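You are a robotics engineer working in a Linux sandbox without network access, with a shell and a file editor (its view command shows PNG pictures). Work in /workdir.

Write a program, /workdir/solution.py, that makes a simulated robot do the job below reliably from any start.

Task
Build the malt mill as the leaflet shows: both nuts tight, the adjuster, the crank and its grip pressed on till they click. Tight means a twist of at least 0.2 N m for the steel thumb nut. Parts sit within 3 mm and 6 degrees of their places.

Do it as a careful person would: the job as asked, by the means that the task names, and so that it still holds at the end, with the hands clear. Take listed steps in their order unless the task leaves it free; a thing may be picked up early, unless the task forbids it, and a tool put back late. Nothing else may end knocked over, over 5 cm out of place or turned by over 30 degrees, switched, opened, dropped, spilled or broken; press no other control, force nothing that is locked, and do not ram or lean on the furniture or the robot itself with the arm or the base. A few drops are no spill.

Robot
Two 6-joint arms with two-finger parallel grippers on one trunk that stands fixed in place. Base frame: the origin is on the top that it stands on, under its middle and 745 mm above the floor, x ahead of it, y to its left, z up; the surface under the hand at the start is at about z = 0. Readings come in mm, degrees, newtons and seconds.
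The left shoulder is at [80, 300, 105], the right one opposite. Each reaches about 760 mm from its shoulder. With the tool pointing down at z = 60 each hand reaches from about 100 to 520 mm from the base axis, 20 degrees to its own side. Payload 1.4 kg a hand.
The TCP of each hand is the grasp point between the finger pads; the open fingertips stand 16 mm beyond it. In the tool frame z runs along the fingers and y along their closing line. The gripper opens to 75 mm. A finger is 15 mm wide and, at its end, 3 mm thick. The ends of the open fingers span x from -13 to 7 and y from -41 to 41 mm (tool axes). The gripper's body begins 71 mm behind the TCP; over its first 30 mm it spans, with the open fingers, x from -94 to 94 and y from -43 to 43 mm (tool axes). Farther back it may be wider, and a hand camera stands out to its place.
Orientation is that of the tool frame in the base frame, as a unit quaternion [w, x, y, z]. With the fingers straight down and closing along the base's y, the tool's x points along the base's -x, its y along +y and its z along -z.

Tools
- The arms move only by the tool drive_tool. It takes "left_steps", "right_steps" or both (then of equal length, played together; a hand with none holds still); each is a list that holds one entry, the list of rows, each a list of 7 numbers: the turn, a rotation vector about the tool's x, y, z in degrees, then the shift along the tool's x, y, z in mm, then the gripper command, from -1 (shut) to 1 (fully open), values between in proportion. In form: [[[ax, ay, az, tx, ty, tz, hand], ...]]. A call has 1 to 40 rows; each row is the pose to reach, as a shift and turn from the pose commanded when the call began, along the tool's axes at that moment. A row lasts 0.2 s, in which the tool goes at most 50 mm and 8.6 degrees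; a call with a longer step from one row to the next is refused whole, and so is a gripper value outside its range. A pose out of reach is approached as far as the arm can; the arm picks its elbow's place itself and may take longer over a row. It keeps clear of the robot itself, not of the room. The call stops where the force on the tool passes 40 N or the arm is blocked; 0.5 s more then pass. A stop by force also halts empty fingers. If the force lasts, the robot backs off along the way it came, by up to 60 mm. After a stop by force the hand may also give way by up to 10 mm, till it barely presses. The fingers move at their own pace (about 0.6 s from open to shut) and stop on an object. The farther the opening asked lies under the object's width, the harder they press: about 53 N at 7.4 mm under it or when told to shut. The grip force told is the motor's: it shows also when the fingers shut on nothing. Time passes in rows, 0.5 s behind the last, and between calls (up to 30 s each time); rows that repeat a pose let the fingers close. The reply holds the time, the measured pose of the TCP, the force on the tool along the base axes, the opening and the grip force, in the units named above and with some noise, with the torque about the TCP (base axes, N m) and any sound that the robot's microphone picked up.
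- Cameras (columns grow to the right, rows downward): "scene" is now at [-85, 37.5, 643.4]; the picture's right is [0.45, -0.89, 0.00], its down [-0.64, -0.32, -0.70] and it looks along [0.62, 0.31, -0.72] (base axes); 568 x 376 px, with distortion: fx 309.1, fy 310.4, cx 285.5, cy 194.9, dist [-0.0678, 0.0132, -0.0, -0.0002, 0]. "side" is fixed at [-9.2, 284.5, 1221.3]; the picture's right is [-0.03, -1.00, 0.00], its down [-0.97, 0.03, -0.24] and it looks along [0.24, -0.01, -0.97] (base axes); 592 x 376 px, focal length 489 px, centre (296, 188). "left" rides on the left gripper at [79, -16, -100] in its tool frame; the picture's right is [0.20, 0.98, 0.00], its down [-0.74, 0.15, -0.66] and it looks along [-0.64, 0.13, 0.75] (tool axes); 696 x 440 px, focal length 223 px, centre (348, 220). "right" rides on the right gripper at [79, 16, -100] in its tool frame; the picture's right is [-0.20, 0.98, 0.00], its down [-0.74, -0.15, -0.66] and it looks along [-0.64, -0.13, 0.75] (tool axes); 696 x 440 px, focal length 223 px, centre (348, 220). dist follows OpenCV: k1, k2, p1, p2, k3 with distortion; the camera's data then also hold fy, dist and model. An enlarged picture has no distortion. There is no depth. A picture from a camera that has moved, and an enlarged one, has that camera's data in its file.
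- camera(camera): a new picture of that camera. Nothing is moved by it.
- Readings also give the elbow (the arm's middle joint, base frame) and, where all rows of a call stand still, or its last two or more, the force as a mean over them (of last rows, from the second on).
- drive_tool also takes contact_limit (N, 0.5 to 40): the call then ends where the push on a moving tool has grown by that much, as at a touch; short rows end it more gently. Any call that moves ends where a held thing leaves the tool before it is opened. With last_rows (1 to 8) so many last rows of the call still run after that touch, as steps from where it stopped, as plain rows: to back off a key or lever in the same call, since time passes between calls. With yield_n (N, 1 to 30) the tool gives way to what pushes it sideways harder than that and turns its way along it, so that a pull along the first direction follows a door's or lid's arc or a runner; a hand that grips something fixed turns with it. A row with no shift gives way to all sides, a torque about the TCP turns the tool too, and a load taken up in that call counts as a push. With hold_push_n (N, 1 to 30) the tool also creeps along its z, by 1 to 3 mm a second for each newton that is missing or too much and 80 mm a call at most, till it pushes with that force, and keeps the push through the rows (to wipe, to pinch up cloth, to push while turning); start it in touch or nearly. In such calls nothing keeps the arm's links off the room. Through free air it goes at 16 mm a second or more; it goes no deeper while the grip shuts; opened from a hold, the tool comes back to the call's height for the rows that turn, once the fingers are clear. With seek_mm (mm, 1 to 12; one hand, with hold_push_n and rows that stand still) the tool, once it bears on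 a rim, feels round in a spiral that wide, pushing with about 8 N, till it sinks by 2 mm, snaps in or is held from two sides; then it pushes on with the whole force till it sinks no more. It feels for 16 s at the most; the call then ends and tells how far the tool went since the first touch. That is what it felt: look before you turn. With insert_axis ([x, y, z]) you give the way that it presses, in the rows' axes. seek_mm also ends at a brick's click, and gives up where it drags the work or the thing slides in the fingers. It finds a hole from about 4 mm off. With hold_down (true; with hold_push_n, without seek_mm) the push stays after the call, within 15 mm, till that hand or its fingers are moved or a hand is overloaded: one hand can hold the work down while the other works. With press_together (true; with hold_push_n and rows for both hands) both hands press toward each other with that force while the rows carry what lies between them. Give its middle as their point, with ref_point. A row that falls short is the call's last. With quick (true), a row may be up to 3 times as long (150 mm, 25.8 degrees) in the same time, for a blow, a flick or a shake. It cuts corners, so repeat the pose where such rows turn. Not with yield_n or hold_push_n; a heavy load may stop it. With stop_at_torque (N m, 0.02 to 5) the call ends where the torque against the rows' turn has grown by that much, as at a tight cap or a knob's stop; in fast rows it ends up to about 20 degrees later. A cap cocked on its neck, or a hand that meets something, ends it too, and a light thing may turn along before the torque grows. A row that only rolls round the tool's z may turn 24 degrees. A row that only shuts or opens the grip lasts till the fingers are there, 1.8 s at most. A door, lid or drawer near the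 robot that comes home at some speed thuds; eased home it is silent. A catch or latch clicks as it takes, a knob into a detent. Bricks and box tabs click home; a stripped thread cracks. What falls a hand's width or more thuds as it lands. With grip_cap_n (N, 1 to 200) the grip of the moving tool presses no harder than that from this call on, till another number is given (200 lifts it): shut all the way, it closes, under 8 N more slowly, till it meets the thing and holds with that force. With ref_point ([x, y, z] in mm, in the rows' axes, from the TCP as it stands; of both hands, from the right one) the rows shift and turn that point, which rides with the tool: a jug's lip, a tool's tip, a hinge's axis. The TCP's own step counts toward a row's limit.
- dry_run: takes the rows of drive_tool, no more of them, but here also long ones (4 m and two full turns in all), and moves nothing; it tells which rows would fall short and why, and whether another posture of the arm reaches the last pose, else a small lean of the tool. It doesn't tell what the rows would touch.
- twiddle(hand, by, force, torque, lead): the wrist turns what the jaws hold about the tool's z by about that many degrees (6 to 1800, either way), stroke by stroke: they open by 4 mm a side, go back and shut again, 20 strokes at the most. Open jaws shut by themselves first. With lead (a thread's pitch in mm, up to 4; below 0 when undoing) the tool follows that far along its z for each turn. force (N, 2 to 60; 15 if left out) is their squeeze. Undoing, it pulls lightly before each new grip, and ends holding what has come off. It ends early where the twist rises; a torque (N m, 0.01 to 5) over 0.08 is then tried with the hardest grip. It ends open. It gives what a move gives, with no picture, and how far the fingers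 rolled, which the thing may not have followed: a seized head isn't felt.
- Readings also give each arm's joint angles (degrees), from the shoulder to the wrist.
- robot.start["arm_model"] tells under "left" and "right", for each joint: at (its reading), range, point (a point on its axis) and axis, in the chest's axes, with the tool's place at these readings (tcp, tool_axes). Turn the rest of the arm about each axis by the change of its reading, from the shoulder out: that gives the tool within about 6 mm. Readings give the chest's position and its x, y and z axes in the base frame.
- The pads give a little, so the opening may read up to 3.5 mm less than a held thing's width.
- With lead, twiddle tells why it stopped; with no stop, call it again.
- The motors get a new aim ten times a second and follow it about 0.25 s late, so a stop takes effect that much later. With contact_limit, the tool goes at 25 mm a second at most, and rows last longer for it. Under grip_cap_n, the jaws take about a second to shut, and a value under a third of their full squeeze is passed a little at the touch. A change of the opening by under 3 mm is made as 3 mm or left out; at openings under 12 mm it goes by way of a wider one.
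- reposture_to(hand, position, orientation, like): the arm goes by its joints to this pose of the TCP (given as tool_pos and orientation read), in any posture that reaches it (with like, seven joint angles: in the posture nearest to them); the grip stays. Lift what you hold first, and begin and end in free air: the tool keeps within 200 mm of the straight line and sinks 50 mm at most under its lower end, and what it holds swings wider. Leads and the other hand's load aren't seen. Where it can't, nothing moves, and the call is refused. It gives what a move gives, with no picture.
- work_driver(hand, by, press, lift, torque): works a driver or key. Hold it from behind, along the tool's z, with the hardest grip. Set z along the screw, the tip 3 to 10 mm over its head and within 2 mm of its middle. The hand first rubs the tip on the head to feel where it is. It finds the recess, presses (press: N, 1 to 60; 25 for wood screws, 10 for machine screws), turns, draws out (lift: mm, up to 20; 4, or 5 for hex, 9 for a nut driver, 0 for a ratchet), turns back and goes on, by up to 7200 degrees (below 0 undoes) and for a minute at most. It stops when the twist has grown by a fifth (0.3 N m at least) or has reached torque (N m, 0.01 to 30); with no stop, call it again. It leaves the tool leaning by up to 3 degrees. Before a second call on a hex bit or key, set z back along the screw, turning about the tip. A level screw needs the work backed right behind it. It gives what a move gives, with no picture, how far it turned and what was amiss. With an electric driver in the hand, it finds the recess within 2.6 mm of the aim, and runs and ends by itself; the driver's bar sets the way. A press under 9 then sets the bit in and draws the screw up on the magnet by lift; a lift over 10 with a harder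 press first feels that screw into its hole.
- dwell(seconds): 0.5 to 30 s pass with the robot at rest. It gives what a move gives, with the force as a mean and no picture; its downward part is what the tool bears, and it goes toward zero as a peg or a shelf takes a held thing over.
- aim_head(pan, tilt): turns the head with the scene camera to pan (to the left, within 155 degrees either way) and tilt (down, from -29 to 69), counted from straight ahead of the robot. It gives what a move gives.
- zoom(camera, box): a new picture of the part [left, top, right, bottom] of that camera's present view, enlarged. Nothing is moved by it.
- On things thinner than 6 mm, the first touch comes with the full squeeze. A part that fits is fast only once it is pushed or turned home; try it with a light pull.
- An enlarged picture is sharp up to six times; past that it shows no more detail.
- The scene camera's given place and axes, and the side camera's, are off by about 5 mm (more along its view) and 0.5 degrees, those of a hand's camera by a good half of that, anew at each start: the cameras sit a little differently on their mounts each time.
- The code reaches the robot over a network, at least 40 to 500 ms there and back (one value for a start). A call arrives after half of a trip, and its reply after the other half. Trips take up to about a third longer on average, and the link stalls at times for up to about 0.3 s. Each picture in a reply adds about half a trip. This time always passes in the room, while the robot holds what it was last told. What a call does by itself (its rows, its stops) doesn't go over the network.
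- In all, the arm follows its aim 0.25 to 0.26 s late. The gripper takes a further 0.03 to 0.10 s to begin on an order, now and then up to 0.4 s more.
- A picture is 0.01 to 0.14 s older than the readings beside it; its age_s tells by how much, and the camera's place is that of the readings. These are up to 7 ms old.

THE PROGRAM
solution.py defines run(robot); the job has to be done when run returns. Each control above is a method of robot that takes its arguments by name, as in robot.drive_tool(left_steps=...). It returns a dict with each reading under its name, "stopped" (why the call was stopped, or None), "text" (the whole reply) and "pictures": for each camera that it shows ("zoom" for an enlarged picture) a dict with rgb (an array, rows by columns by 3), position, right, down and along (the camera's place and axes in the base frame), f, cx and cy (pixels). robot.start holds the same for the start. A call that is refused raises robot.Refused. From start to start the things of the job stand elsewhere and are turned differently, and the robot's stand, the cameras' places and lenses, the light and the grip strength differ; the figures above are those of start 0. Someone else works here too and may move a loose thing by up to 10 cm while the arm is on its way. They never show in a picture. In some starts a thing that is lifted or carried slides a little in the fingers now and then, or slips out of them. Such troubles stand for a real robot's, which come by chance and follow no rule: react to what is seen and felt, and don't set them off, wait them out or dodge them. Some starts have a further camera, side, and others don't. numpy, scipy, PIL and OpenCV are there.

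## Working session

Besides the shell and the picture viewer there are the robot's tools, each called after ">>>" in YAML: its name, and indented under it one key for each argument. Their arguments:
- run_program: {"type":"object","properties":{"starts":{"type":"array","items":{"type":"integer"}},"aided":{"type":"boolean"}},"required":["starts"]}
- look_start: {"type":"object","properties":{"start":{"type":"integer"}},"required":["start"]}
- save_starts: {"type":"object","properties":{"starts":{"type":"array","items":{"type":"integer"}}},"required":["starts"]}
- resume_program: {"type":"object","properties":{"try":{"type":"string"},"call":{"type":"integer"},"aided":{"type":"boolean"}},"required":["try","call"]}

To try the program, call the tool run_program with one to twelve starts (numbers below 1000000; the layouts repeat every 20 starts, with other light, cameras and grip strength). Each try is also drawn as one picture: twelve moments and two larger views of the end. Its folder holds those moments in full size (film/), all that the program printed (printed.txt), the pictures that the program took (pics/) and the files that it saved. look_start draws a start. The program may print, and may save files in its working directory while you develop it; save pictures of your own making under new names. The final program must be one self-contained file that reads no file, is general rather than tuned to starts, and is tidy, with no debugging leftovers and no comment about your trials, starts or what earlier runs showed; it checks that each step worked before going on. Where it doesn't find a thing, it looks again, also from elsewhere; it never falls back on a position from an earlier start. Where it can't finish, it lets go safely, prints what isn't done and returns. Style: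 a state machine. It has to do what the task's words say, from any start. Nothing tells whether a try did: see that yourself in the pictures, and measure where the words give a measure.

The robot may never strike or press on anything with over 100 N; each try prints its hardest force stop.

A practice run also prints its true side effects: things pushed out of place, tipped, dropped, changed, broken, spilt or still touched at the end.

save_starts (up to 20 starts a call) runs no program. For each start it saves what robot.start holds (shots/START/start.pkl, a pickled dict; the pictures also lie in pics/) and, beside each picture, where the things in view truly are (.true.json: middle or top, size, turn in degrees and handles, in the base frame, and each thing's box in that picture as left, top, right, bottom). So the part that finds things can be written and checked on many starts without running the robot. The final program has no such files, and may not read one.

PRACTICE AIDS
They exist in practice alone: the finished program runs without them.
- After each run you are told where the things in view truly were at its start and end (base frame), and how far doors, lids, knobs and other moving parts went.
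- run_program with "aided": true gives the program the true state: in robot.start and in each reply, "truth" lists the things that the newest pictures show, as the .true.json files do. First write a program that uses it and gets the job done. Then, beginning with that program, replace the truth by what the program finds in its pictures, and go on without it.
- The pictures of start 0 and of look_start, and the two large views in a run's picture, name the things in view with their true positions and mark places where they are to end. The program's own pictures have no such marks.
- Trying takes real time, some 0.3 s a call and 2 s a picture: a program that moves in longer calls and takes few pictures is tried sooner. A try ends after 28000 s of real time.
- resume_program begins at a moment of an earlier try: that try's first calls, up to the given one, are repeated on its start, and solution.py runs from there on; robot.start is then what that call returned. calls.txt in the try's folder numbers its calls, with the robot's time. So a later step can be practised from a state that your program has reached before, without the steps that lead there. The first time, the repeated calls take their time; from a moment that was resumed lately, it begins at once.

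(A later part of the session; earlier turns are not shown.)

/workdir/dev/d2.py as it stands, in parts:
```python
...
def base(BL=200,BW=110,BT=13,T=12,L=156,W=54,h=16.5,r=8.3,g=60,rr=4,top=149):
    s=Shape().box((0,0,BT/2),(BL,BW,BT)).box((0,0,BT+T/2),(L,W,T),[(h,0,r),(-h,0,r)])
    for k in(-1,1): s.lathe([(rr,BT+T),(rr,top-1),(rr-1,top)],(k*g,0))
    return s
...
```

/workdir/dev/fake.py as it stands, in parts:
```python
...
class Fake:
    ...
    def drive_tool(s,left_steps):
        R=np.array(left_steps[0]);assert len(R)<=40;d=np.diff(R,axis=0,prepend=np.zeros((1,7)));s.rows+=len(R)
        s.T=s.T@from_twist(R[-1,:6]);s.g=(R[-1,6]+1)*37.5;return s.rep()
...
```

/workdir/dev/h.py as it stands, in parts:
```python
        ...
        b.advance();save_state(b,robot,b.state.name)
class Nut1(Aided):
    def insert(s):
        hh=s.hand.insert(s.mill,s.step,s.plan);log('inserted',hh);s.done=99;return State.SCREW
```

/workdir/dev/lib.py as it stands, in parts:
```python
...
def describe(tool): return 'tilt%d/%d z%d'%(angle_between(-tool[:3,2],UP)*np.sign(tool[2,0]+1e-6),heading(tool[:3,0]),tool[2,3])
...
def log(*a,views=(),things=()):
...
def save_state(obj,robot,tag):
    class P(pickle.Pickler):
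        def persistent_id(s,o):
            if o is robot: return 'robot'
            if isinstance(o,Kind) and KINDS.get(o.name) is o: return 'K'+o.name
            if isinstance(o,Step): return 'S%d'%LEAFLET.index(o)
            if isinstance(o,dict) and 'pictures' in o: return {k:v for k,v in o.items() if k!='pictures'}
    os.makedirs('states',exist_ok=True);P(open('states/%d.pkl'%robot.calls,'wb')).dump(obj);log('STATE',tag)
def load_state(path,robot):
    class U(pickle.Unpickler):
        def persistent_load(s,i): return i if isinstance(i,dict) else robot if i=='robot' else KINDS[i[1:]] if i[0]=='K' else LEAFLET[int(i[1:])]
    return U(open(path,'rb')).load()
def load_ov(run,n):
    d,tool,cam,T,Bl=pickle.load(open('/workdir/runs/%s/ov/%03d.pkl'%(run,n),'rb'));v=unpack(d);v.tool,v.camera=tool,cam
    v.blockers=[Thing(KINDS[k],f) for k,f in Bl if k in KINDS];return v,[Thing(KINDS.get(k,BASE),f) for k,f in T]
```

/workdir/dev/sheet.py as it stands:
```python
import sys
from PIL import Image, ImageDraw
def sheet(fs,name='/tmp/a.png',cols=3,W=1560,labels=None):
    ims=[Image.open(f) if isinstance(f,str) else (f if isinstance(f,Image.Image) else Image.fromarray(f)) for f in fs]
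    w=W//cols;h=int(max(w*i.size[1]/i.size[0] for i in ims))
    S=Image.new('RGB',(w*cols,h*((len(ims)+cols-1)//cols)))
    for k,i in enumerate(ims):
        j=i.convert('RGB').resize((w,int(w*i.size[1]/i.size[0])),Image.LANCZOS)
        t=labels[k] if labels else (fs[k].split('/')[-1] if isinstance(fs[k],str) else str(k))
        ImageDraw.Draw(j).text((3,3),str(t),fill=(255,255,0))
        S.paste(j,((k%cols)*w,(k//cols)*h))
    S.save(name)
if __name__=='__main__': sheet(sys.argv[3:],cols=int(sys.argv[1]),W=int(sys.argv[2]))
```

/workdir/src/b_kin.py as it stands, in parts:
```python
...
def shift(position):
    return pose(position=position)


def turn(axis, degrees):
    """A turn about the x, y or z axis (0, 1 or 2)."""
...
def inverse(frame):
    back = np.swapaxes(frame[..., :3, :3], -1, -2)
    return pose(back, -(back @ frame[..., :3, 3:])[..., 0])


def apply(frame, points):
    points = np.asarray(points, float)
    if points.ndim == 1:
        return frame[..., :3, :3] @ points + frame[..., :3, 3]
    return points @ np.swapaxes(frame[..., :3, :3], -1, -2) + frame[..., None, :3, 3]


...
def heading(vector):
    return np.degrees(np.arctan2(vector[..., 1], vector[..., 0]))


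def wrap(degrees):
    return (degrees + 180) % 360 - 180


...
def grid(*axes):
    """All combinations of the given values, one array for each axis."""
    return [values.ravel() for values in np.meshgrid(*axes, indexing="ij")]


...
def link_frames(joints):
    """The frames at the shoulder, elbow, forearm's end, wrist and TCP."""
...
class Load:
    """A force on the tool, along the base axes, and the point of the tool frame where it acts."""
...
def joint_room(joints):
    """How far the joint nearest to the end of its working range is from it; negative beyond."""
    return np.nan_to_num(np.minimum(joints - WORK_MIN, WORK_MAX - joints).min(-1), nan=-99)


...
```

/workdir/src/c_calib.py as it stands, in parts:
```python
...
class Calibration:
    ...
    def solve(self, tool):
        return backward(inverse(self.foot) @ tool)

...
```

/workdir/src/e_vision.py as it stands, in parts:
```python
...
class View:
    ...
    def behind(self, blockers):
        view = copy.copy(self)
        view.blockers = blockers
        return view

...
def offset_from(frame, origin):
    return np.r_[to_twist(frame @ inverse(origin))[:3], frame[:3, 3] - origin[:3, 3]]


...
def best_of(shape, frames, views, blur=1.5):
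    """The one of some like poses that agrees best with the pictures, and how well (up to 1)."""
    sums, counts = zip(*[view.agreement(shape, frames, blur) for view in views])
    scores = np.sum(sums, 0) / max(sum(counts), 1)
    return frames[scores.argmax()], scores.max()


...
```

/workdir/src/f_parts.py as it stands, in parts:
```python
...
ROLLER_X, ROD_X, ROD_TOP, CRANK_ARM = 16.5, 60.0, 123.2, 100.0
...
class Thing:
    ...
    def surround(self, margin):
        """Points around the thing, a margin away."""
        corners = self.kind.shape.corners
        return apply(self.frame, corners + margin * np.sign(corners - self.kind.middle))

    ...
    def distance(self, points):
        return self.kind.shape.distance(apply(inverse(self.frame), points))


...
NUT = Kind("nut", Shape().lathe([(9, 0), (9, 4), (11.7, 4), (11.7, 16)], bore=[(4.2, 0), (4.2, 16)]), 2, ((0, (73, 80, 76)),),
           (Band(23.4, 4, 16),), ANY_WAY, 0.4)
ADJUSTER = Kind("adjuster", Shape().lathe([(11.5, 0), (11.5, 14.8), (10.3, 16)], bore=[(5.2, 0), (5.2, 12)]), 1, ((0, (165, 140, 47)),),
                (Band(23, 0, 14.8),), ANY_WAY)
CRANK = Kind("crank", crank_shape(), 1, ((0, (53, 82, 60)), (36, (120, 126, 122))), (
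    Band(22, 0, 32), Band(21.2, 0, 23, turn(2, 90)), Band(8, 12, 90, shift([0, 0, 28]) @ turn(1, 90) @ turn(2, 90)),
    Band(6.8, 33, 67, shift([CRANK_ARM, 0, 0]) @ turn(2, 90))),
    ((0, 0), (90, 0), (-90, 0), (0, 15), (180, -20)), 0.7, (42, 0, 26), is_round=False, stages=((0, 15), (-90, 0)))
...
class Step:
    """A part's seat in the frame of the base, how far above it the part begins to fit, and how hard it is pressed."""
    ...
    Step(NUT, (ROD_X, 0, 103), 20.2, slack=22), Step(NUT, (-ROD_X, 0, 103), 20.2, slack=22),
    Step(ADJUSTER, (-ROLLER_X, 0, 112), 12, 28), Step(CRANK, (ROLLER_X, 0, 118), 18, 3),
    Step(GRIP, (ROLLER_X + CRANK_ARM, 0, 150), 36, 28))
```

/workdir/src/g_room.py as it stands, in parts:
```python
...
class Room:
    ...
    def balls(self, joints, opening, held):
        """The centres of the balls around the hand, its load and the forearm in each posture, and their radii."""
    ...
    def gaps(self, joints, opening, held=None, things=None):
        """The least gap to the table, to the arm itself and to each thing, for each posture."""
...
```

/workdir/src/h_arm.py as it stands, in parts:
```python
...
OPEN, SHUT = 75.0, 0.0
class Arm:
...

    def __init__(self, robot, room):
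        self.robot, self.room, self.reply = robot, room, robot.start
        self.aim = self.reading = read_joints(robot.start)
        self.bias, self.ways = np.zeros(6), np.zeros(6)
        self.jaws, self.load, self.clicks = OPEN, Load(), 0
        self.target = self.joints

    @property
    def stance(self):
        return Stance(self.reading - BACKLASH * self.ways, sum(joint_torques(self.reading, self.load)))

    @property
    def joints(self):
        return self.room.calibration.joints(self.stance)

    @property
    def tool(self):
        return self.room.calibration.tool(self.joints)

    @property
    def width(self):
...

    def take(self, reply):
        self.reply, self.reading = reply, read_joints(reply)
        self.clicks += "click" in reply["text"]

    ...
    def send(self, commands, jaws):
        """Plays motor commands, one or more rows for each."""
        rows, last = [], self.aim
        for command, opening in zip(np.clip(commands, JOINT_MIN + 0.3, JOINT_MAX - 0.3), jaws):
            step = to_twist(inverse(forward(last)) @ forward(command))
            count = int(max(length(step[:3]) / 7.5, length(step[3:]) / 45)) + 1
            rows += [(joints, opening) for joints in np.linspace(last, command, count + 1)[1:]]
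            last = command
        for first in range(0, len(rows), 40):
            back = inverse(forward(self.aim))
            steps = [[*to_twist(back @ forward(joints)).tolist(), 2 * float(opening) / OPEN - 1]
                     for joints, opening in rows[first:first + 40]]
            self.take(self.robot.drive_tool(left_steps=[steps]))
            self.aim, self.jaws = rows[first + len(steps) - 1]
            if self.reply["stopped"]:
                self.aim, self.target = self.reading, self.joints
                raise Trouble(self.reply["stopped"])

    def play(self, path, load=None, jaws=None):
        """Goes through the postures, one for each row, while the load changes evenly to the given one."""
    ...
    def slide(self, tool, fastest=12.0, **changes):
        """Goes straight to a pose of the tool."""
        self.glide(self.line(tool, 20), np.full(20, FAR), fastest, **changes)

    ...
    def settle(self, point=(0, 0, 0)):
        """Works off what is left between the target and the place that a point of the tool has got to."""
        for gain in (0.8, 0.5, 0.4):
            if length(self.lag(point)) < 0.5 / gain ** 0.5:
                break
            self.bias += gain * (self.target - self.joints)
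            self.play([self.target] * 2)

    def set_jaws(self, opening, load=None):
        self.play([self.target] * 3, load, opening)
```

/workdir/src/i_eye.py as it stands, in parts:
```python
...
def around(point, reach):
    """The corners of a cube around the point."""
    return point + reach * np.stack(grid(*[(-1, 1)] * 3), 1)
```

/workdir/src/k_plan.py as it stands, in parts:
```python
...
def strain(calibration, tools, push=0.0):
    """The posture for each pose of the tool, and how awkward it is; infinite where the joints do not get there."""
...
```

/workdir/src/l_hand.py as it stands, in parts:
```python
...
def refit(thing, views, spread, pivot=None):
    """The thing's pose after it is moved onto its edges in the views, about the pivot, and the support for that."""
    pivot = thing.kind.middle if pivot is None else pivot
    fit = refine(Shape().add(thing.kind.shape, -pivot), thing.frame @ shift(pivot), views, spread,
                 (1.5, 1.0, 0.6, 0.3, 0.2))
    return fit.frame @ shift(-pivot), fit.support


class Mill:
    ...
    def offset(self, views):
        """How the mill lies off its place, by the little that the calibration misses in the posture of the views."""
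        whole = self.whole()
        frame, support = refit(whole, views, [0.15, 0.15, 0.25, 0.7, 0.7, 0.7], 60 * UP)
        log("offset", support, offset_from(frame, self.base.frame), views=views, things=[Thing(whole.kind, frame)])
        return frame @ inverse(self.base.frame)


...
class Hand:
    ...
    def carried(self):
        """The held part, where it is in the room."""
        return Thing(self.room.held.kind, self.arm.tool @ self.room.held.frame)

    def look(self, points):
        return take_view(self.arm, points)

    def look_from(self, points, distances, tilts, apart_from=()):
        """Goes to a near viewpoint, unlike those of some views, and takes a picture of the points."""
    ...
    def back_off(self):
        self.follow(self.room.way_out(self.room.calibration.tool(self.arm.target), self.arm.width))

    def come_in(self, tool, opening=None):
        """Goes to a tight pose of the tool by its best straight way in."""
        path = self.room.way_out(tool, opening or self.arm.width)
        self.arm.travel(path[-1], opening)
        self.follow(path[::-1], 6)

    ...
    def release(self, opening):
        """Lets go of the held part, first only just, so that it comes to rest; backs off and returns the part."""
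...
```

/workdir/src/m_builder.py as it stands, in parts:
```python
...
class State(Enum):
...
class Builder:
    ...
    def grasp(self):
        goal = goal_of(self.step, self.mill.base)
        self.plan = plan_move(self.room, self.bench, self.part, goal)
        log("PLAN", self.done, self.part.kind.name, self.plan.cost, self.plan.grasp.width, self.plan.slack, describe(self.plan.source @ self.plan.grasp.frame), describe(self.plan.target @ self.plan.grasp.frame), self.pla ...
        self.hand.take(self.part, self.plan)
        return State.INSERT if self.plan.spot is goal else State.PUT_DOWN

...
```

View /workdir/runs/022_start10/film.png

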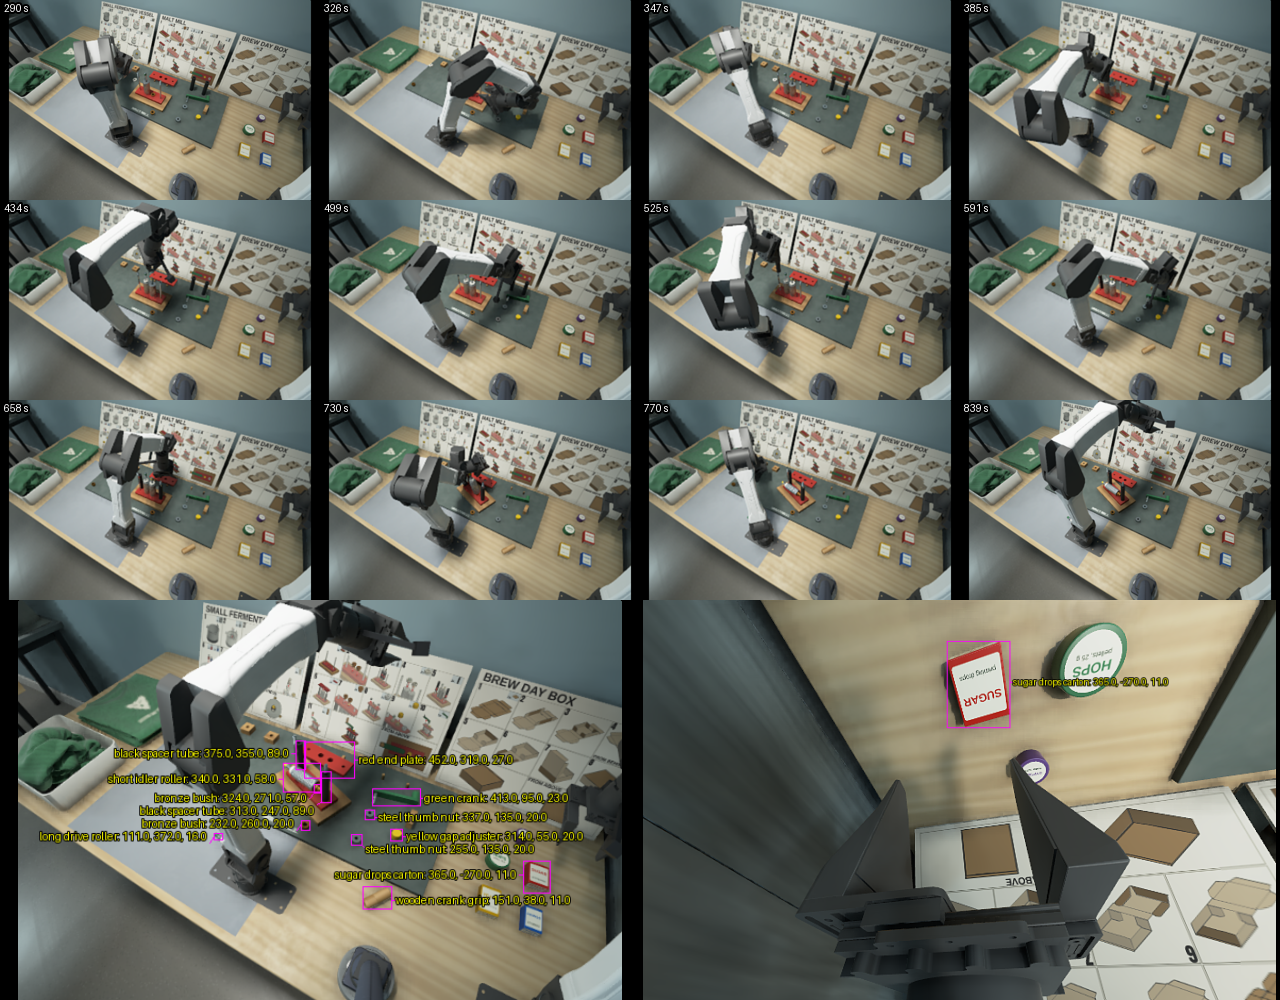

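```bash
cd /workdir
python - <<'E'
s=open('src/h_arm.py').read()
s=s.replace("self.jaws, self.load, self.clicks = OPEN, Load(), 0","self.jaws, self.squeeze, self.load, self.clicks = OPEN, 200, Load(), 0")
s=s.replace("self.robot.drive_tool(left_steps=[steps])","self.robot.drive_tool(left_steps=[steps], grip_cap_n=self.squeeze)")
s=s.replace('''    def take(self, reply):''','''    @property
    def twist(self):
        """The torque on the tool about the upright through the TCP."""
        return self.reply["left_wrist_torque"][2]

    def take(self, reply):''')
open('src/h_arm.py','w').write(s)
s=open('src/f_parts.py').read()
s=s.replace("Step(ADJUSTER, (-ROLLER_X, 0, 112), 12, 28), Step(CRANK, (ROLLER_X, 0, 118), 18, 3),","Step(ADJUSTER, (-ROLLER_X, 0, 112), 12, 28, slack=11), Step(CRANK, (ROLLER_X, 0, 118), 18, 3, slack=16),")
s=s.replace("150), 36, 28))","150), 36, 28, slack=12))")
open('src/f_parts.py','w').write(s)
s=open('dev/h.py').read()
s=s[:s.index('class Nut1')]+'''class Exp(Aided):
    def insert(s):
        if s.done<11: return super().insert()
        hand,arm,room,step,mill=s.hand,s.arm,s.room,s.step,s.mill
        hh=hand.insert(mill,step,s.plan);log('inserted',hh);save_state(s,s.robot,'INSERTED')
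        zz=lambda:apply(inverse(mill.base.frame),hand.carried().frame[:3,3])-step.seat
        if step.kind is NUT: s.screw()
        else:
            arm.target=arm.joints;arm.bias*=0;c=arm.clicks
            for f in ((3,) if step.kind is CRANK else (3,6,9,12,15,18,21,24,27,30)):
                arm.play([arm.target]*3,Load(f*UP,room.held.frame[:3,3]));log('force',f,zz(),arm.reply['left_wrist_force'],arm.width)
                if arm.clicks>c: break
            arm.target=arm.joints;arm.play([arm.target]*5,Load());log('unloaded',zz(),arm.reply['left_wrist_force'])
        s.part=hand.release(s.plan.grasp.width+2*s.plan.slack)
        if step.kind is CRANK: s.poke()
        return State.CHECK
    def poke(s):
        hand,arm,room=s.hand,s.arm,s.room
        for k in range(1): v=hand.look_from(s.part.surround(15),(150,220),(50,75));log('crank',views=[v],things=[s.part])
        top=apply(s.part.frame,[0,0,32]);top[:2]=apply(s.mill.base.frame,s.step.seat)[:2];tip=np.array([0,0,16.])
        yaw,tilt=grid(np.arange(0,360,10),np.arange(-50,51,5));T=shift(top)@turn(2,yaw)@turn(1,180+tilt)@shift(-tip)
        q,c=strain(room.calibration,T,30);c=c+strain(room.calibration,shift(20*UP)@T)[1]+.05*abs(tilt);i=np.argsort(c)[:60];i=i[np.isfinite(c[i])]
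        g=room.gaps(room.calibration.solve(shift(10*UP)@T[i]),0).min(1);T=T[i[(c[i]+20/np.maximum(g,.1)).argmin()]];log('poke',describe(T))
        arm.set_jaws(SHUT);hand.come_in(shift(6*UP)@T);arm.settle(tip);arm.slide(shift(-2*UP)@T,3);c=arm.clicks
        zz=lambda:apply(inverse(s.mill.base.frame),apply(arm.tool,tip))-s.step.seat-32*UP
        for f in (3,6,9,12,15,18,21,24,27,30):
            arm.play([arm.target]*3,Load(f*UP,tip));log('force',f,zz(),arm.reply['left_wrist_force'])
            if arm.clicks>c: break
        arm.target=arm.joints;arm.play([arm.target]*5,Load());log('unloaded',zz());hand.back_off()
    def screw(s):
        hand,arm,room,step,mill=s.hand,s.arm,s.room,s.step,s.mill
        held=room.held.frame;nut=hand.carried();seat=mill.base.frame@shift(step.seat);z=nut.frame[2,3]-seat[2,3]
        yaw0=heading((inverse(seat)@nut.frame)[:3,0]);pt=held[:3,3]
        at=lambda a,z:room.calibration.solve(seat@shift(np.outer(z+0*a,UP))@turn(2,yaw0+a)@inverse(held))
        A=np.arange(-180,181,5.);ok=(joint_room(at(A,z)-room.calibration.errors[0])>4)&(joint_room(at(A,0)-room.calibration.errors[0])>4)
        ok[ok]=room.gaps(at(A[ok],1.),31).min(1)>0.5;ok[30:37]=True;lab=ndimage.label(ok)[0];A=A[lab==lab[36]];lo,hi=A.min(),A.max();log('range',lo,hi,z)
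        def rel(): 
            f=inverse(seat)@arm.tool@held;return np.r_[f[:3,3],wrap(heading(f[:3,0])-yaw0)]
        arm.bias*=0;a=0
        for k in range(70):
            AA=np.linspace(a,lo,int((a-lo)/7)+2)[1:];AA=np.r_[AA,lo,lo];zs=z+(AA-a)/360*1.25
            arm.play(at(AA[:2],zs[:2]),Load((4 if k<3 else 0)*UP,pt),SHUT);arm.play(at(AA[2:],zs[2:]));r=rel();tw=arm.twist
            log('stroke',k,z,r,tw,arm.reply['left_wrist_force'],arm.width,arm.reply['left_finger_force']);z=zs[-1]
            if k<2:
                arm.play([arm.target]*4,Load(-4*UP,pt));log('pull',rel(),arm.push);arm.play([arm.target]*4,Load(2*UP,pt));log('back',rel(),arm.push)
            if z<3 and tw>.2:
                arm.target=arm.joints;arm.play([arm.target]*3,Load(),31);arm.play(at(np.linspace(lo,lo+60,10),z));arm.squeeze=200;arm.set_jaws(SHUT)
                for a in lo+60-np.arange(2,30,2.):
                    arm.play(at(np.array([a,a,a]),z));log('tight',a,rel(),arm.twist,arm.reply['left_wrist_force'])
                    if arm.twist>.55: break
                break
            arm.squeeze=15;arm.play([arm.target]*3,Load(),31);arm.play(at(np.r_[np.linspace(lo,hi,int((hi-lo)/7)+2),hi],z));a=hi
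            if k<4 or k%3==0:
                vs=[hand.look(around(apply(seat,z*UP),45)),hand.look(around(apply(seat,(z+4)*UP),22))];th=Thing(NUT,seat@shift(z*UP))
                fix=mill.offset([v.behind([th]) for v in vs]);vs=[v.behind(mill.parts) for v in vs[1:]]
                fr=best_of(NUT.shape,shift(np.outer(np.arange(-5,5.1,.5),UP))@fix@th.frame,vs,.7)[0];fr,sup=refit(Thing(NUT,fr),vs,[1,1,1,.3,.3,2])
                o=offset_from(fr,fix@seat);log('nut',sup,o,views=vs,things=[Thing(NUT,fr)])
                if sup>.25: z=o[5];arm.play(at(np.array([a,a]),z))
            arm.play([arm.target]*5,None,SHUT)
        arm.squeeze=200
'''
open('dev/h.py','w').write(s)
E
CLS=Exp ./go 16
```

```text
(no output)
```

>>> run_program:
  starts: [10,3,9]

```text
start 10: the program crashed; ended at 784 s after 435 calls; force stops 0; side effects: mm drive is still touched; picture: runs/023_start10/film.png
truly, at the start (base frame, mm): bronze bush middle [262.0, 579.0, 20.0], turned -107.0 degrees; bronze bush middle [368.0, 609.0, 20.0], turned 24.0 degrees; bronze bush middle [232.0, 260.0, 20.0], turned -46.0 degrees; bronze bush middle [238.0, 651.0, 20.0], turned 30.0 degrees; long drive roller middle [482.0, 434.0, 28.0], turned 68.0 degrees; short idler roller middle [363.0, 518.0, 28.0], turned -91.0 degrees; white thrust ring middle [418.0, 674.0, 17.0], turned 139.0 degrees; black spacer tube middle [470.0, 150.0, 59.0], turned -90.0 degrees; white thrust ring middle [382.0, 465.0, 17.0], turned 146.0 degrees; black spacer tube middle [470.0, 80.0, 59.0], turned -90.0 degrees; red end plate middle [460.0, 320.0, 27.0], turned -90.0 degrees; steel thumb nut middle [337.0, 135.0, 20.0], turned 179.0 degrees; steel thumb nut middle [255.0, 135.0, 20.0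], turned -15.0 degrees; yellow gap adjuster middle [314.0, 55.0, 20.0], turned -65.0 degrees; green crank middle [413.0, 95.0, 23.0], turned -80.0 degrees; wooden crank grip middle [151.0, 38.0, 11.0], turned 54.0 degrees
truly, at the end (base frame, mm): bronze bush middle [316.0, 337.0, 41.0], turned 62.0 degrees; bronze bush middle [316.0, 304.0, 41.0], turned 117.0 degrees; bronze bush middle [232.0, 260.0, 20.0], turned -46.0 degrees; bronze bush middle [238.0, 651.0, 20.0], turned 30.0 degrees; long drive roller middle [316.0, 338.0, 106.0], turned 141.0 degrees; short idler roller middle [316.0, 304.0, 100.0], turned 128.0 degrees; white thrust ring middle [316.0, 338.0, 130.0], turned 95.0 degrees; black spacer tube middle [315.0, 380.0, 89.0], turned -95.0 degrees; white thrust ring middle [316.0, 305.0, 130.0], turned 100.0 degrees; black spacer tube middle [315.0, 260.0, 89.0], turned -45.0 degrees; red end plate middle [315.0, 321.0, 140.0], turned -90.0 degrees; steel thumb nut middle [337.0, 135.0, 20.0], turned 178.0 degrees; steel thumb nut middle [255.0, 135.0, 20.0], turned -16.0 degrees; yellow gap adjuster middle [314.0, 55.0, 20.0], turned -65.0 degrees; green crank middle [413.0, 95.0, 23.0], turned -80.0 degrees; wooden crank grip middle [151.0, 38.0, 11.0], turned 54.0 degrees
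Traceback (most recent call last):
  File "solution.py", line 3, in run
    def run(robot): h.run(robot,until=16,state=None,cls=h.Exp)
                    ~~~~~^^^^^^^^^^^^^^^^^^^^^^^^^^^^^^^^^^^^^
  File "/workdir/dev/h.py", line 22, in run
    b.advance();save_state(b,robot,b.state.name)
    ~~~~~~~~~^^
  File "/workdir/src/m_builder.py", line 39, in advance
    self.state = getattr(self, self.state.name.lower())()
                 ~~~~~~~~~~~~~~~~~~~~~~~~~~~~~~~~~~~~~~^^
  File "/workdir/src/m_builder.py", line 98, in grasp
    self.hand.take(self.part, self.plan)
    ~~~~~~~~~~~~~~^^^^^^^^^^^^^^^^^^^^^^
  File "/workdir/src/l_hand.py", line 134, in take
    self.close_in(part, plan)
    ~~~~~~~~~~~~~^^^^^^^^^^^^
  File "/workdir/src/l_hand.py", line 129, in close_in
    raise Trouble(f"the fingers do not get around the {part.kind.name}")
lib.Trouble: the fingers do not get around the bush

start 3: the program crashed; ended at 949 s after 546 calls; force stops 0; side effects: none; picture: runs/023_start3/film.png
truly, at the start (base frame, mm): bronze bush middle [241.0, 516.0, 20.0], turned -69.0 degrees; bronze bush middle [332.0, 481.0, 20.0], turned -114.0 degrees; bronze bush middle [391.0, 474.0, 20.0], turned 29.0 degrees; bronze bush middle [390.0, 685.0, 20.0], turned 36.0 degrees; long drive roller middle [393.0, 425.0, 32.0], turned 141.0 degrees; short idler roller middle [478.0, 673.0, 28.0], turned 100.0 degrees; white thrust ring middle [343.0, 763.0, 5.0], turned -33.0 degrees; black spacer tube middle [470.0, 150.0, 59.0], turned -90.0 degrees; white thrust ring middle [213.0, 461.0, 17.0], turned 104.0 degrees; black spacer tube middle [470.0, 80.0, 59.0], turned -90.0 degrees; red end plate middle [460.0, 320.0, 27.0], turned -90.0 degrees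; steel thumb nut middle [292.0, 182.0, 20.0], turned 106.0 degrees; steel thumb nut middle [294.0, 105.0, 20.0], turned 3.0 degrees; yellow gap adjuster middle [287.0, 50.0, 20.0], turned 76.0 degrees; green crank middle [380.0, 35.0, 46.0], turned -25.0 degrees; wooden crank grip middle [444.0, -36.0, 23.0], turned -120.0 degrees
truly, at the end (base frame, mm): bronze bush middle [315.0, 337.0, 41.0], turned 116.0 degrees; bronze bush middle [315.0, 304.0, 41.0], turned 157.0 degrees; bronze bush middle [316.0, 337.0, 144.0], turned 27.0 degrees; bronze bush middle [315.0, 304.0, 144.0], turned -1.0 degrees; long drive roller middle [316.0, 337.0, 106.0], turned -158.0 degrees; short idler roller middle [315.0, 304.0, 100.0], turned 156.0 degrees; white thrust ring middle [315.0, 337.0, 130.0], turned -97.0 degrees; black spacer tube middle [314.0, 380.0, 89.0], turned -88.0 degrees; white thrust ring middle [315.0, 305.0, 130.0], turned 78.0 degrees; black spacer tube middle [315.0, 260.0, 89.0], turned -23.0 degrees; red end plate middle [315.0, 320.0, 140.0], turned -90.0 degrees; steel thumb nut middle [292.0, 182.0, 20.0], turned 106.0 degrees; steel thumb nut middle [294.0, 105.0, 20.0], turned 3.0 degrees; yellow gap adjuster middle [287.0, 50.0, 20.0], turned 75.0 degrees; green crank middle [380.0, 35.0, 46.0], turned -25.0 degrees; wooden crank grip middle [444.0, -36.0, 23.0], turned -120.0 degrees
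Traceback (most recent call last):
  File "solution.py", line 3, in run
    def run(robot): h.run(robot,until=16,state=None,cls=h.Exp)
                    ~~~~~^^^^^^^^^^^^^^^^^^^^^^^^^^^^^^^^^^^^^
  File "/workdir/dev/h.py", line 22, in run
    b.advance();save_state(b,robot,b.state.name)
    ~~~~~~~~~^^
  File "/workdir/src/m_builder.py", line 39, in advance
    self.state = getattr(self, self.state.name.lower())()
                 ~~~~~~~~~~~~~~~~~~~~~~~~~~~~~~~~~~~~~~^^
  File "/workdir/src/m_builder.py", line 98, in grasp
    self.hand.take(self.part, self.plan)
    ~~~~~~~~~~~~~~^^^^^^^^^^^^^^^^^^^^^^
  File "/workdir/src/l_hand.py", line 134, in take
    self.close_in(part, plan)
    ~~~~~~~~~~~~~^^^^^^^^^^^^
  File "/workdir/src/l_hand.py", line 122, in close_in
    raise Trouble(f"the {part.kind.name} has moved")
lib.Trouble: the nut has moved

start 9: the program crashed; ended at 292 s after 152 calls; force stops 0; side effects: mm idle is still touched; sf leaflet is still touched; picture: runs/023_start9/film.png
truly, at the start (base frame, mm): bronze bush middle [339.0, 636.0, 20.0], turned -32.0 degrees; bronze bush middle [268.0, 458.0, 20.0], turned -150.0 degrees; bronze bush middle [418.0, 603.0, 20.0], turned -22.0 degrees; bronze bush middle [429.0, 497.0, 20.0], turned 64.0 degrees; long drive roller middle [509.0, 481.0, 28.0], turned 3.0 degrees; short idler roller middle [481.0, 639.0, 28.0], turned 60.0 degrees; black spacer tube middle [470.0, 150.0, 59.0], turned -90.0 degrees; white thrust ring middle [335.0, 471.0, 17.0], turned -2.0 degrees; black spacer tube middle [470.0, 80.0, 59.0], turned -90.0 degrees; red end plate middle [460.0, 320.0, 27.0], turned -90.0 degrees; steel thumb nut middle [279.0, 152.0, 20.0], turned 178.0 degrees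; steel thumb nut middle [282.0, 99.0, 20.0], turned -22.0 degrees; yellow gap adjuster middle [444.0, 27.0, 20.0], turned 89.0 degrees; green crank middle [366.0, 155.0, 23.0], turned -141.0 degrees; wooden crank grip middle [485.0, -38.0, 24.0], turned -72.0 degrees; sugar drops carton middle [365.0, -270.0, 11.0], turned -86.0 degrees
truly, at the end (base frame, mm): bronze bush middle [315.0, 337.0, 41.0], turned 130.0 degrees; bronze bush middle [315.0, 304.0, 41.0], turned -96.0 degrees; bronze bush middle [418.0, 603.0, 20.0], turned -22.0 degrees; bronze bush middle [429.0, 497.0, 20.0], turned 64.0 degrees; long drive roller middle [316.0, 336.0, 106.0], turned -171.0 degrees; short idler roller middle [489.0, 653.0, 28.0], turned 61.0 degrees; white thrust ring middle [292.0, 698.0, 11.0], turned 63.0 degrees; black spacer tube middle [470.0, 150.0, 59.0], turned -90.0 degrees; white thrust ring middle [335.0, 471.0, 17.0], turned -2.0 degrees; black spacer tube middle [470.0, 80.0, 59.0], turned -90.0 degrees; red end plate middle [460.0, 320.0, 27.0], turned -90.0 degrees; steel thumb nut middle [279.0, 152.0, 20.0], turned 178.0 degrees; steel thumb nut middle [282.0, 99.0, 20.0], turned -22.0 degrees; yellow gap adjuster middle [444.0, 27.0, 20.0], turned 89.0 degrees; green crank middle [366.0, 155.0, 23.0], turned -141.0 degrees; wooden crank grip middle [485.0, -41.0, 23.0], turned -97.0 degrees
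Traceback (most recent call last):
  File "solution.py", line 3, in run
    def run(robot): h.run(robot,until=16,state=None,cls=h.Exp)
                    ~~~~~^^^^^^^^^^^^^^^^^^^^^^^^^^^^^^^^^^^^^
  File "/workdir/dev/h.py", line 22, in run
    b.advance();save_state(b,robot,b.state.name)
    ~~~~~~~~~^^
  File "/workdir/src/m_builder.py", line 39, in advance
    self.state = getattr(self, self.state.name.lower())()
                 ~~~~~~~~~~~~~~~~~~~~~~~~~~~~~~~~~~~~~~^^
  File "/workdir/src/m_builder.py", line 98, in grasp
    self.hand.take(self.part, self.plan)
    ~~~~~~~~~~~~~~^^^^^^^^^^^^^^^^^^^^^^
  File "/workdir/src/l_hand.py", line 134, in take
    self.close_in(part, plan)
    ~~~~~~~~~~~~~^^^^^^^^^^^^
  File "/workdir/src/l_hand.py", line 122, in close_in
    raise Trouble(f"the {part.kind.name} has moved")
lib.Trouble: the short roller has moved
```

```bash
cd /workdir; for s in 10 3 9; do echo == $s; tail -8 runs/023_start$s/log.txt | cut -c1-130; done; cd dev; python sheet.py 4 1600 $(ls ../runs/023_start10/ov/*.jpg | tail -4) $(ls ../runs/023_start3/ov/*.jpg | tail -4) $(ls ../runs/023_start9/ov/*.jpg | tail -4)
```

```text
== 10
STATE INSPECT @415
inspect bush [9.7 3. ] [-1. -0.8 -0. -0.1 0.2 0.2] #131 #132 @419
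STATE GRASP @419
PLAN 9 bush 17.94 22 5 tilt-31/91 z37 tilt-30/-173 z163 True @419
sight bush 0.54 [ 0.1 0.2 -0.2 -0.7 0.  0.8] #133 @421
sight bush 0.55 [ 0.1 0.2 -0.2 0.1 1.  0.3] #134 @425
sight bush 0.54 [ 0.1 0.2 -0.2 -0.9 0.5 -0.2] #135 @430
sight bush 0.55 [ 0.1 0.2 -0.2 -0.8 0.1 -0.1] #136 @435
== 3
check 0.48 [ 0.2 -1.4 0. -0.1 0.1 0.5] #163 @532
STATE INSPECT @532
inspect nut [8.3 3.7] [ 0.3 0.  7. -0.7 0.3 0.5] #164 #165 @536
STATE GRASP @536
PLAN 11 nut 15.78 23.40 5 tilt-40/-145 z33 tilt-40/-114 z165 True @536
sight nut 0.48 [-0.1 0.1 0.1 1.2 1.9 -0.8] #166 @538
sight nut 0.48 [ 0.1 -0.1 -0.  0.3 0.3 -0.3] #167 @541
sight nut 0.47 [ 0.1 -0.2 -0.1 2.8 2. -0.2] #168 @546
== 9
check 0.58 [-0.1 -0.2 0.  0.3 -0.3 0.2] #40 @136
STATE INSPECT @136
inspect short roller [1.9 1.8 7.5] [ -5.3 -10. -179.5 -119.1  64.9  0.2] #41 #42 @140
STATE GRASP @140
PLAN 3 short roller 29.47 10 5 tilt41/157 z36 tilt-80/150 z138 True @140
sight short roller 0.46 [ 0.3 0.6 0.7 -0.2 -0.5 1.3] #43 @142
sight short roller 0.45 [-0.1 -0.2 -0.1 -0.1 0.5 -0.4] #44 @147
sight short roller 0.27 [ 0.6 1.1 1. -4.1 2.3 1.2] #45 @152
```

View /tmp/a.png

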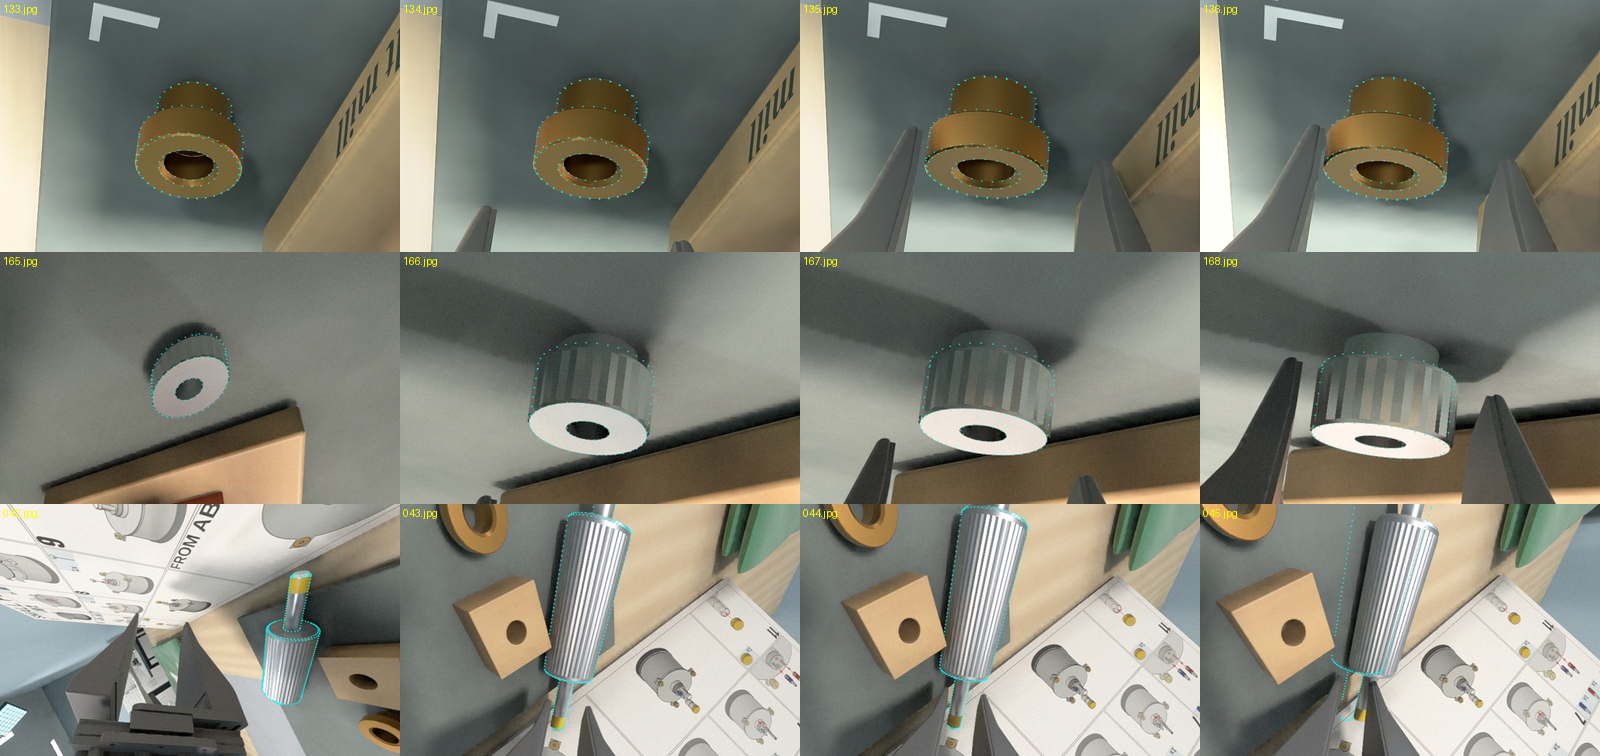

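```bash
cd /workdir/dev; ls -l --time-style=full-iso ../runs/023_start3/states | awk '{print $7,$9}' | sort | awk 'NR%4==0' | cut -c1-8,19-; cat > c1.py <<'E'
from lib import *
import h
for run,st,n in(('023_start10',419,136),('023_start9',140,45)):
    b=load_state(f'/workdir/runs/{run}/states/{st}.pkl',None);room=b.room;v,T=load_ov(run,n);q=room.calibration.joints(v.stance)
    c,r,_=room.balls(q[None],v.opening,None);c=c[0];print(run,q,describe(v.tool),v.tool[:3,3])
    for t in room.things:
        d=t.distance(c)-r
        if d.min()<14: i=d.argmin();print('  ',t.kind.name,'%.1f'%d.min(),apply(inverse(v.tool),c[i]),r[i],c[i])
    if '10' in run:
        for p in([16.5,0,136],[-16.5,0,124],[60,0,123],[-60,0,123],[-78,27,103],[-78,27,93]): print(p,apply(inverse(v.tool)@b.mill.base.frame,p))
E
OMP_NUM_THREADS=1 python c1.py
```

```text
03:39:26 46.pkl
03:41:00 85.pkl
03:42:30 129.pkl
03:44:12 171.pkl
03:46:36 220.pkl
03:48:22 267.pkl
03:49:52 305.pkl
03:53:03 368.pkl
03:55:29 411.pkl
03:56:59 452.pkl
03:58:46 492.pkl
04:00:26 529.pkl
023_start10 [ -6.45 -20.16 141.32  61.39  59.3  -95.59] tilt-30/90 z39 [227.07 271.35  39.62]
   base 7.1 [ 5.6  17.75 10.  ] 1.9034482758620688 [245.04 271.57  28.52]
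   bench 10.3 [  6.   -17.35  14.5 ] 1.5 [210.1  268.61  23.76]
   bush 2.7 [ -1.75 -17.35  14.5 ] 1.5 [210.21 261.95  27.72]
   end plate 9.7 [-69.2  34.  -81. ] 13.0 [259.51 254.18 145.26]
[16.5, 0, 136] [ -12.9    85.91 -150.91]
[-16.5, 0, 124] [ -35.14   84.99 -123.75]
[60, 0, 123] [  31.13   86.55 -161.94]
[-60, 0, 123] [ -72.02   84.07 -100.68]
[-78, 27, 103] [-77.07  56.32 -75.05]
[-78, 27, 93] [-71.96  56.13 -66.45]
023_start9 [-22.79  47.97  70.82  32.9  123.09 -56.59] tilt42/157 z37 [501.16 617.44  37.83]
   bench 5.4 [ -5.62 -11.3   14.5 ] 1.5 [504.6  617.45  18.91]
   block 1.6 [-82.  -22.8 -60. ] 13.0 [558.5  532.5   56.26]
   short roller 1.6 [  2.05 -11.7   10.  ] 1.9034482758620688 [496.68 617.1   22.96]
```

```bash
cd /workdir/runs; ls 023_start10/film 023_start10/pics | head -24; cd ../dev; python sheet.py 2 1500 $(ls ../runs/023_start10/film/* | tail -3) $(ls ../runs/023_start9/film/* | tail -3)
```

```text
023_start10/film:
00_0s.png
01_31s.png
02_59s.png
03_102s.png
04_133s.png
05_171s.png
06_231s.png
07_311s.png
08_394s.png
09_520s.png
10_665s.png
11_784s.png

023_start10/pics:
000_left.json
000_left.png
000_right.json
000_right.png
000_scene.json
000_scene.png
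000_side.json
000_side.png
005_zoom.json
```

View /tmp/a.png

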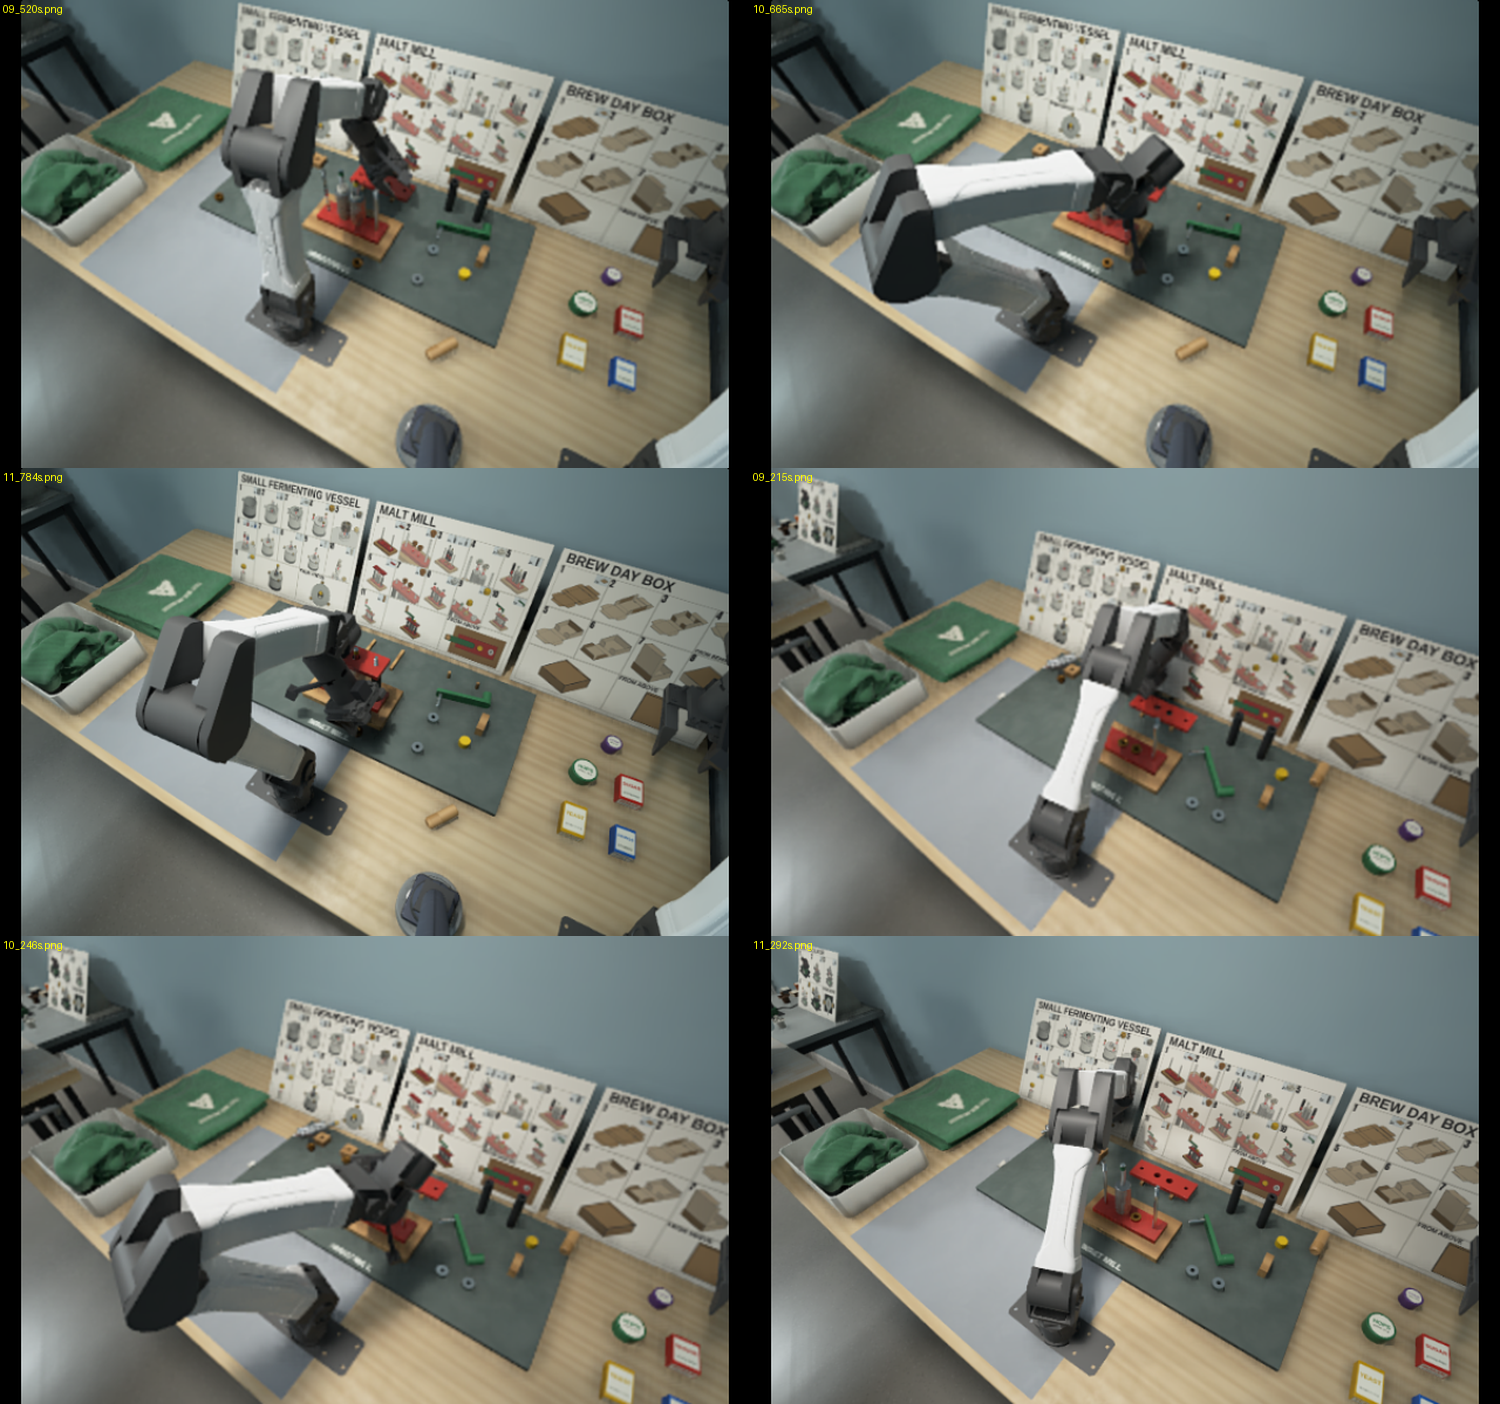

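```bash
cd /workdir/dev
cat d4.py; cat >> c1.py <<'E'
    if '10' in run:
        F=[room.calibration.foot@f for f in link_frames(q)];tip=apply(b.mill.base.frame,[16.5,0,136]);print('knuckle',apply(inverse(F[2]),tip),'wrist',apply(inverse(F[3]),tip))
E
OMP_NUM_THREADS=1 python c1.py | grep knuckle; python - <<'E'
import cv2,numpy as np
a=cv2.imread('/workdir/runs/023_start10/film/10_665s.png');print(a.shape)
b=cv2.imread('/workdir/start0/pics/000_side.png');c=cv2.imread('/workdir/shots/3/pics/000_scene.png');print(b.shape,c.shape)
f=lambda im,x,y,w:cv2.resize(im[y:y+w,x:x+w],(600,600),interpolation=cv2.INTER_CUBIC)
h=a.shape[0]
cv2.imwrite('/tmp/a.png',np.hstack([f(a,int(h*.6),int(h*.2),int(h*.45)),f(b,200,60,200),f(c,170,30,170)]))
E
```

```text
from lib import *
from dims import fit_dims
def joint_fit(run,ns,build,p0,pv=[2,2,2,2,2,2],which=0,**k):
    V=[];F=None
    for n in ns:
        v,T=load_ov(run,n)
        if F is None: F=T[which].frame
        m=F@inverse(T[which].frame);v.camera=m@v.camera;v.tool=m@v.tool;v.blockers=[Thing(b.kind,m@b.frame) for b in v.blockers];V.append(v)
    sh,fr,S=fit_dims(build,p0,F,V,[.01]*6,tols=(1,.7,.5,.3,.2,.15,.15),per_view=pv,spacing=.8,**k)
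    return sh,fr,S,V
if __name__=='__main__':
    def b(r,H,f,bo,c,cb): return Shape().lathe([(r-cb,0),(r,cb),(r,H-f),(11,H-f),(11,H)],bore=[(bo,0),(bo,H-c),(bo+c,H)])
    sh,fr,S,V=joint_fit('013_start4',(4,5,6,7,8,11,15,16,17,18,19,20),b,dict(r=8,H=16.3,f=7,bo=5.2,c=1,cb=1));print(S)
    sheet([overlay(v,[(sh,nudge(fr,s))],2,1.2,.8) for v,s in list(zip(V,S))[2:8:1]],cols=3,W=1500)
knuckle [ 88.53  11.56 -98.76] wrist [ 88.53  22.58 -15.39]
(400, 640, 3)
(376, 592, 3) (376, 568, 3)
```

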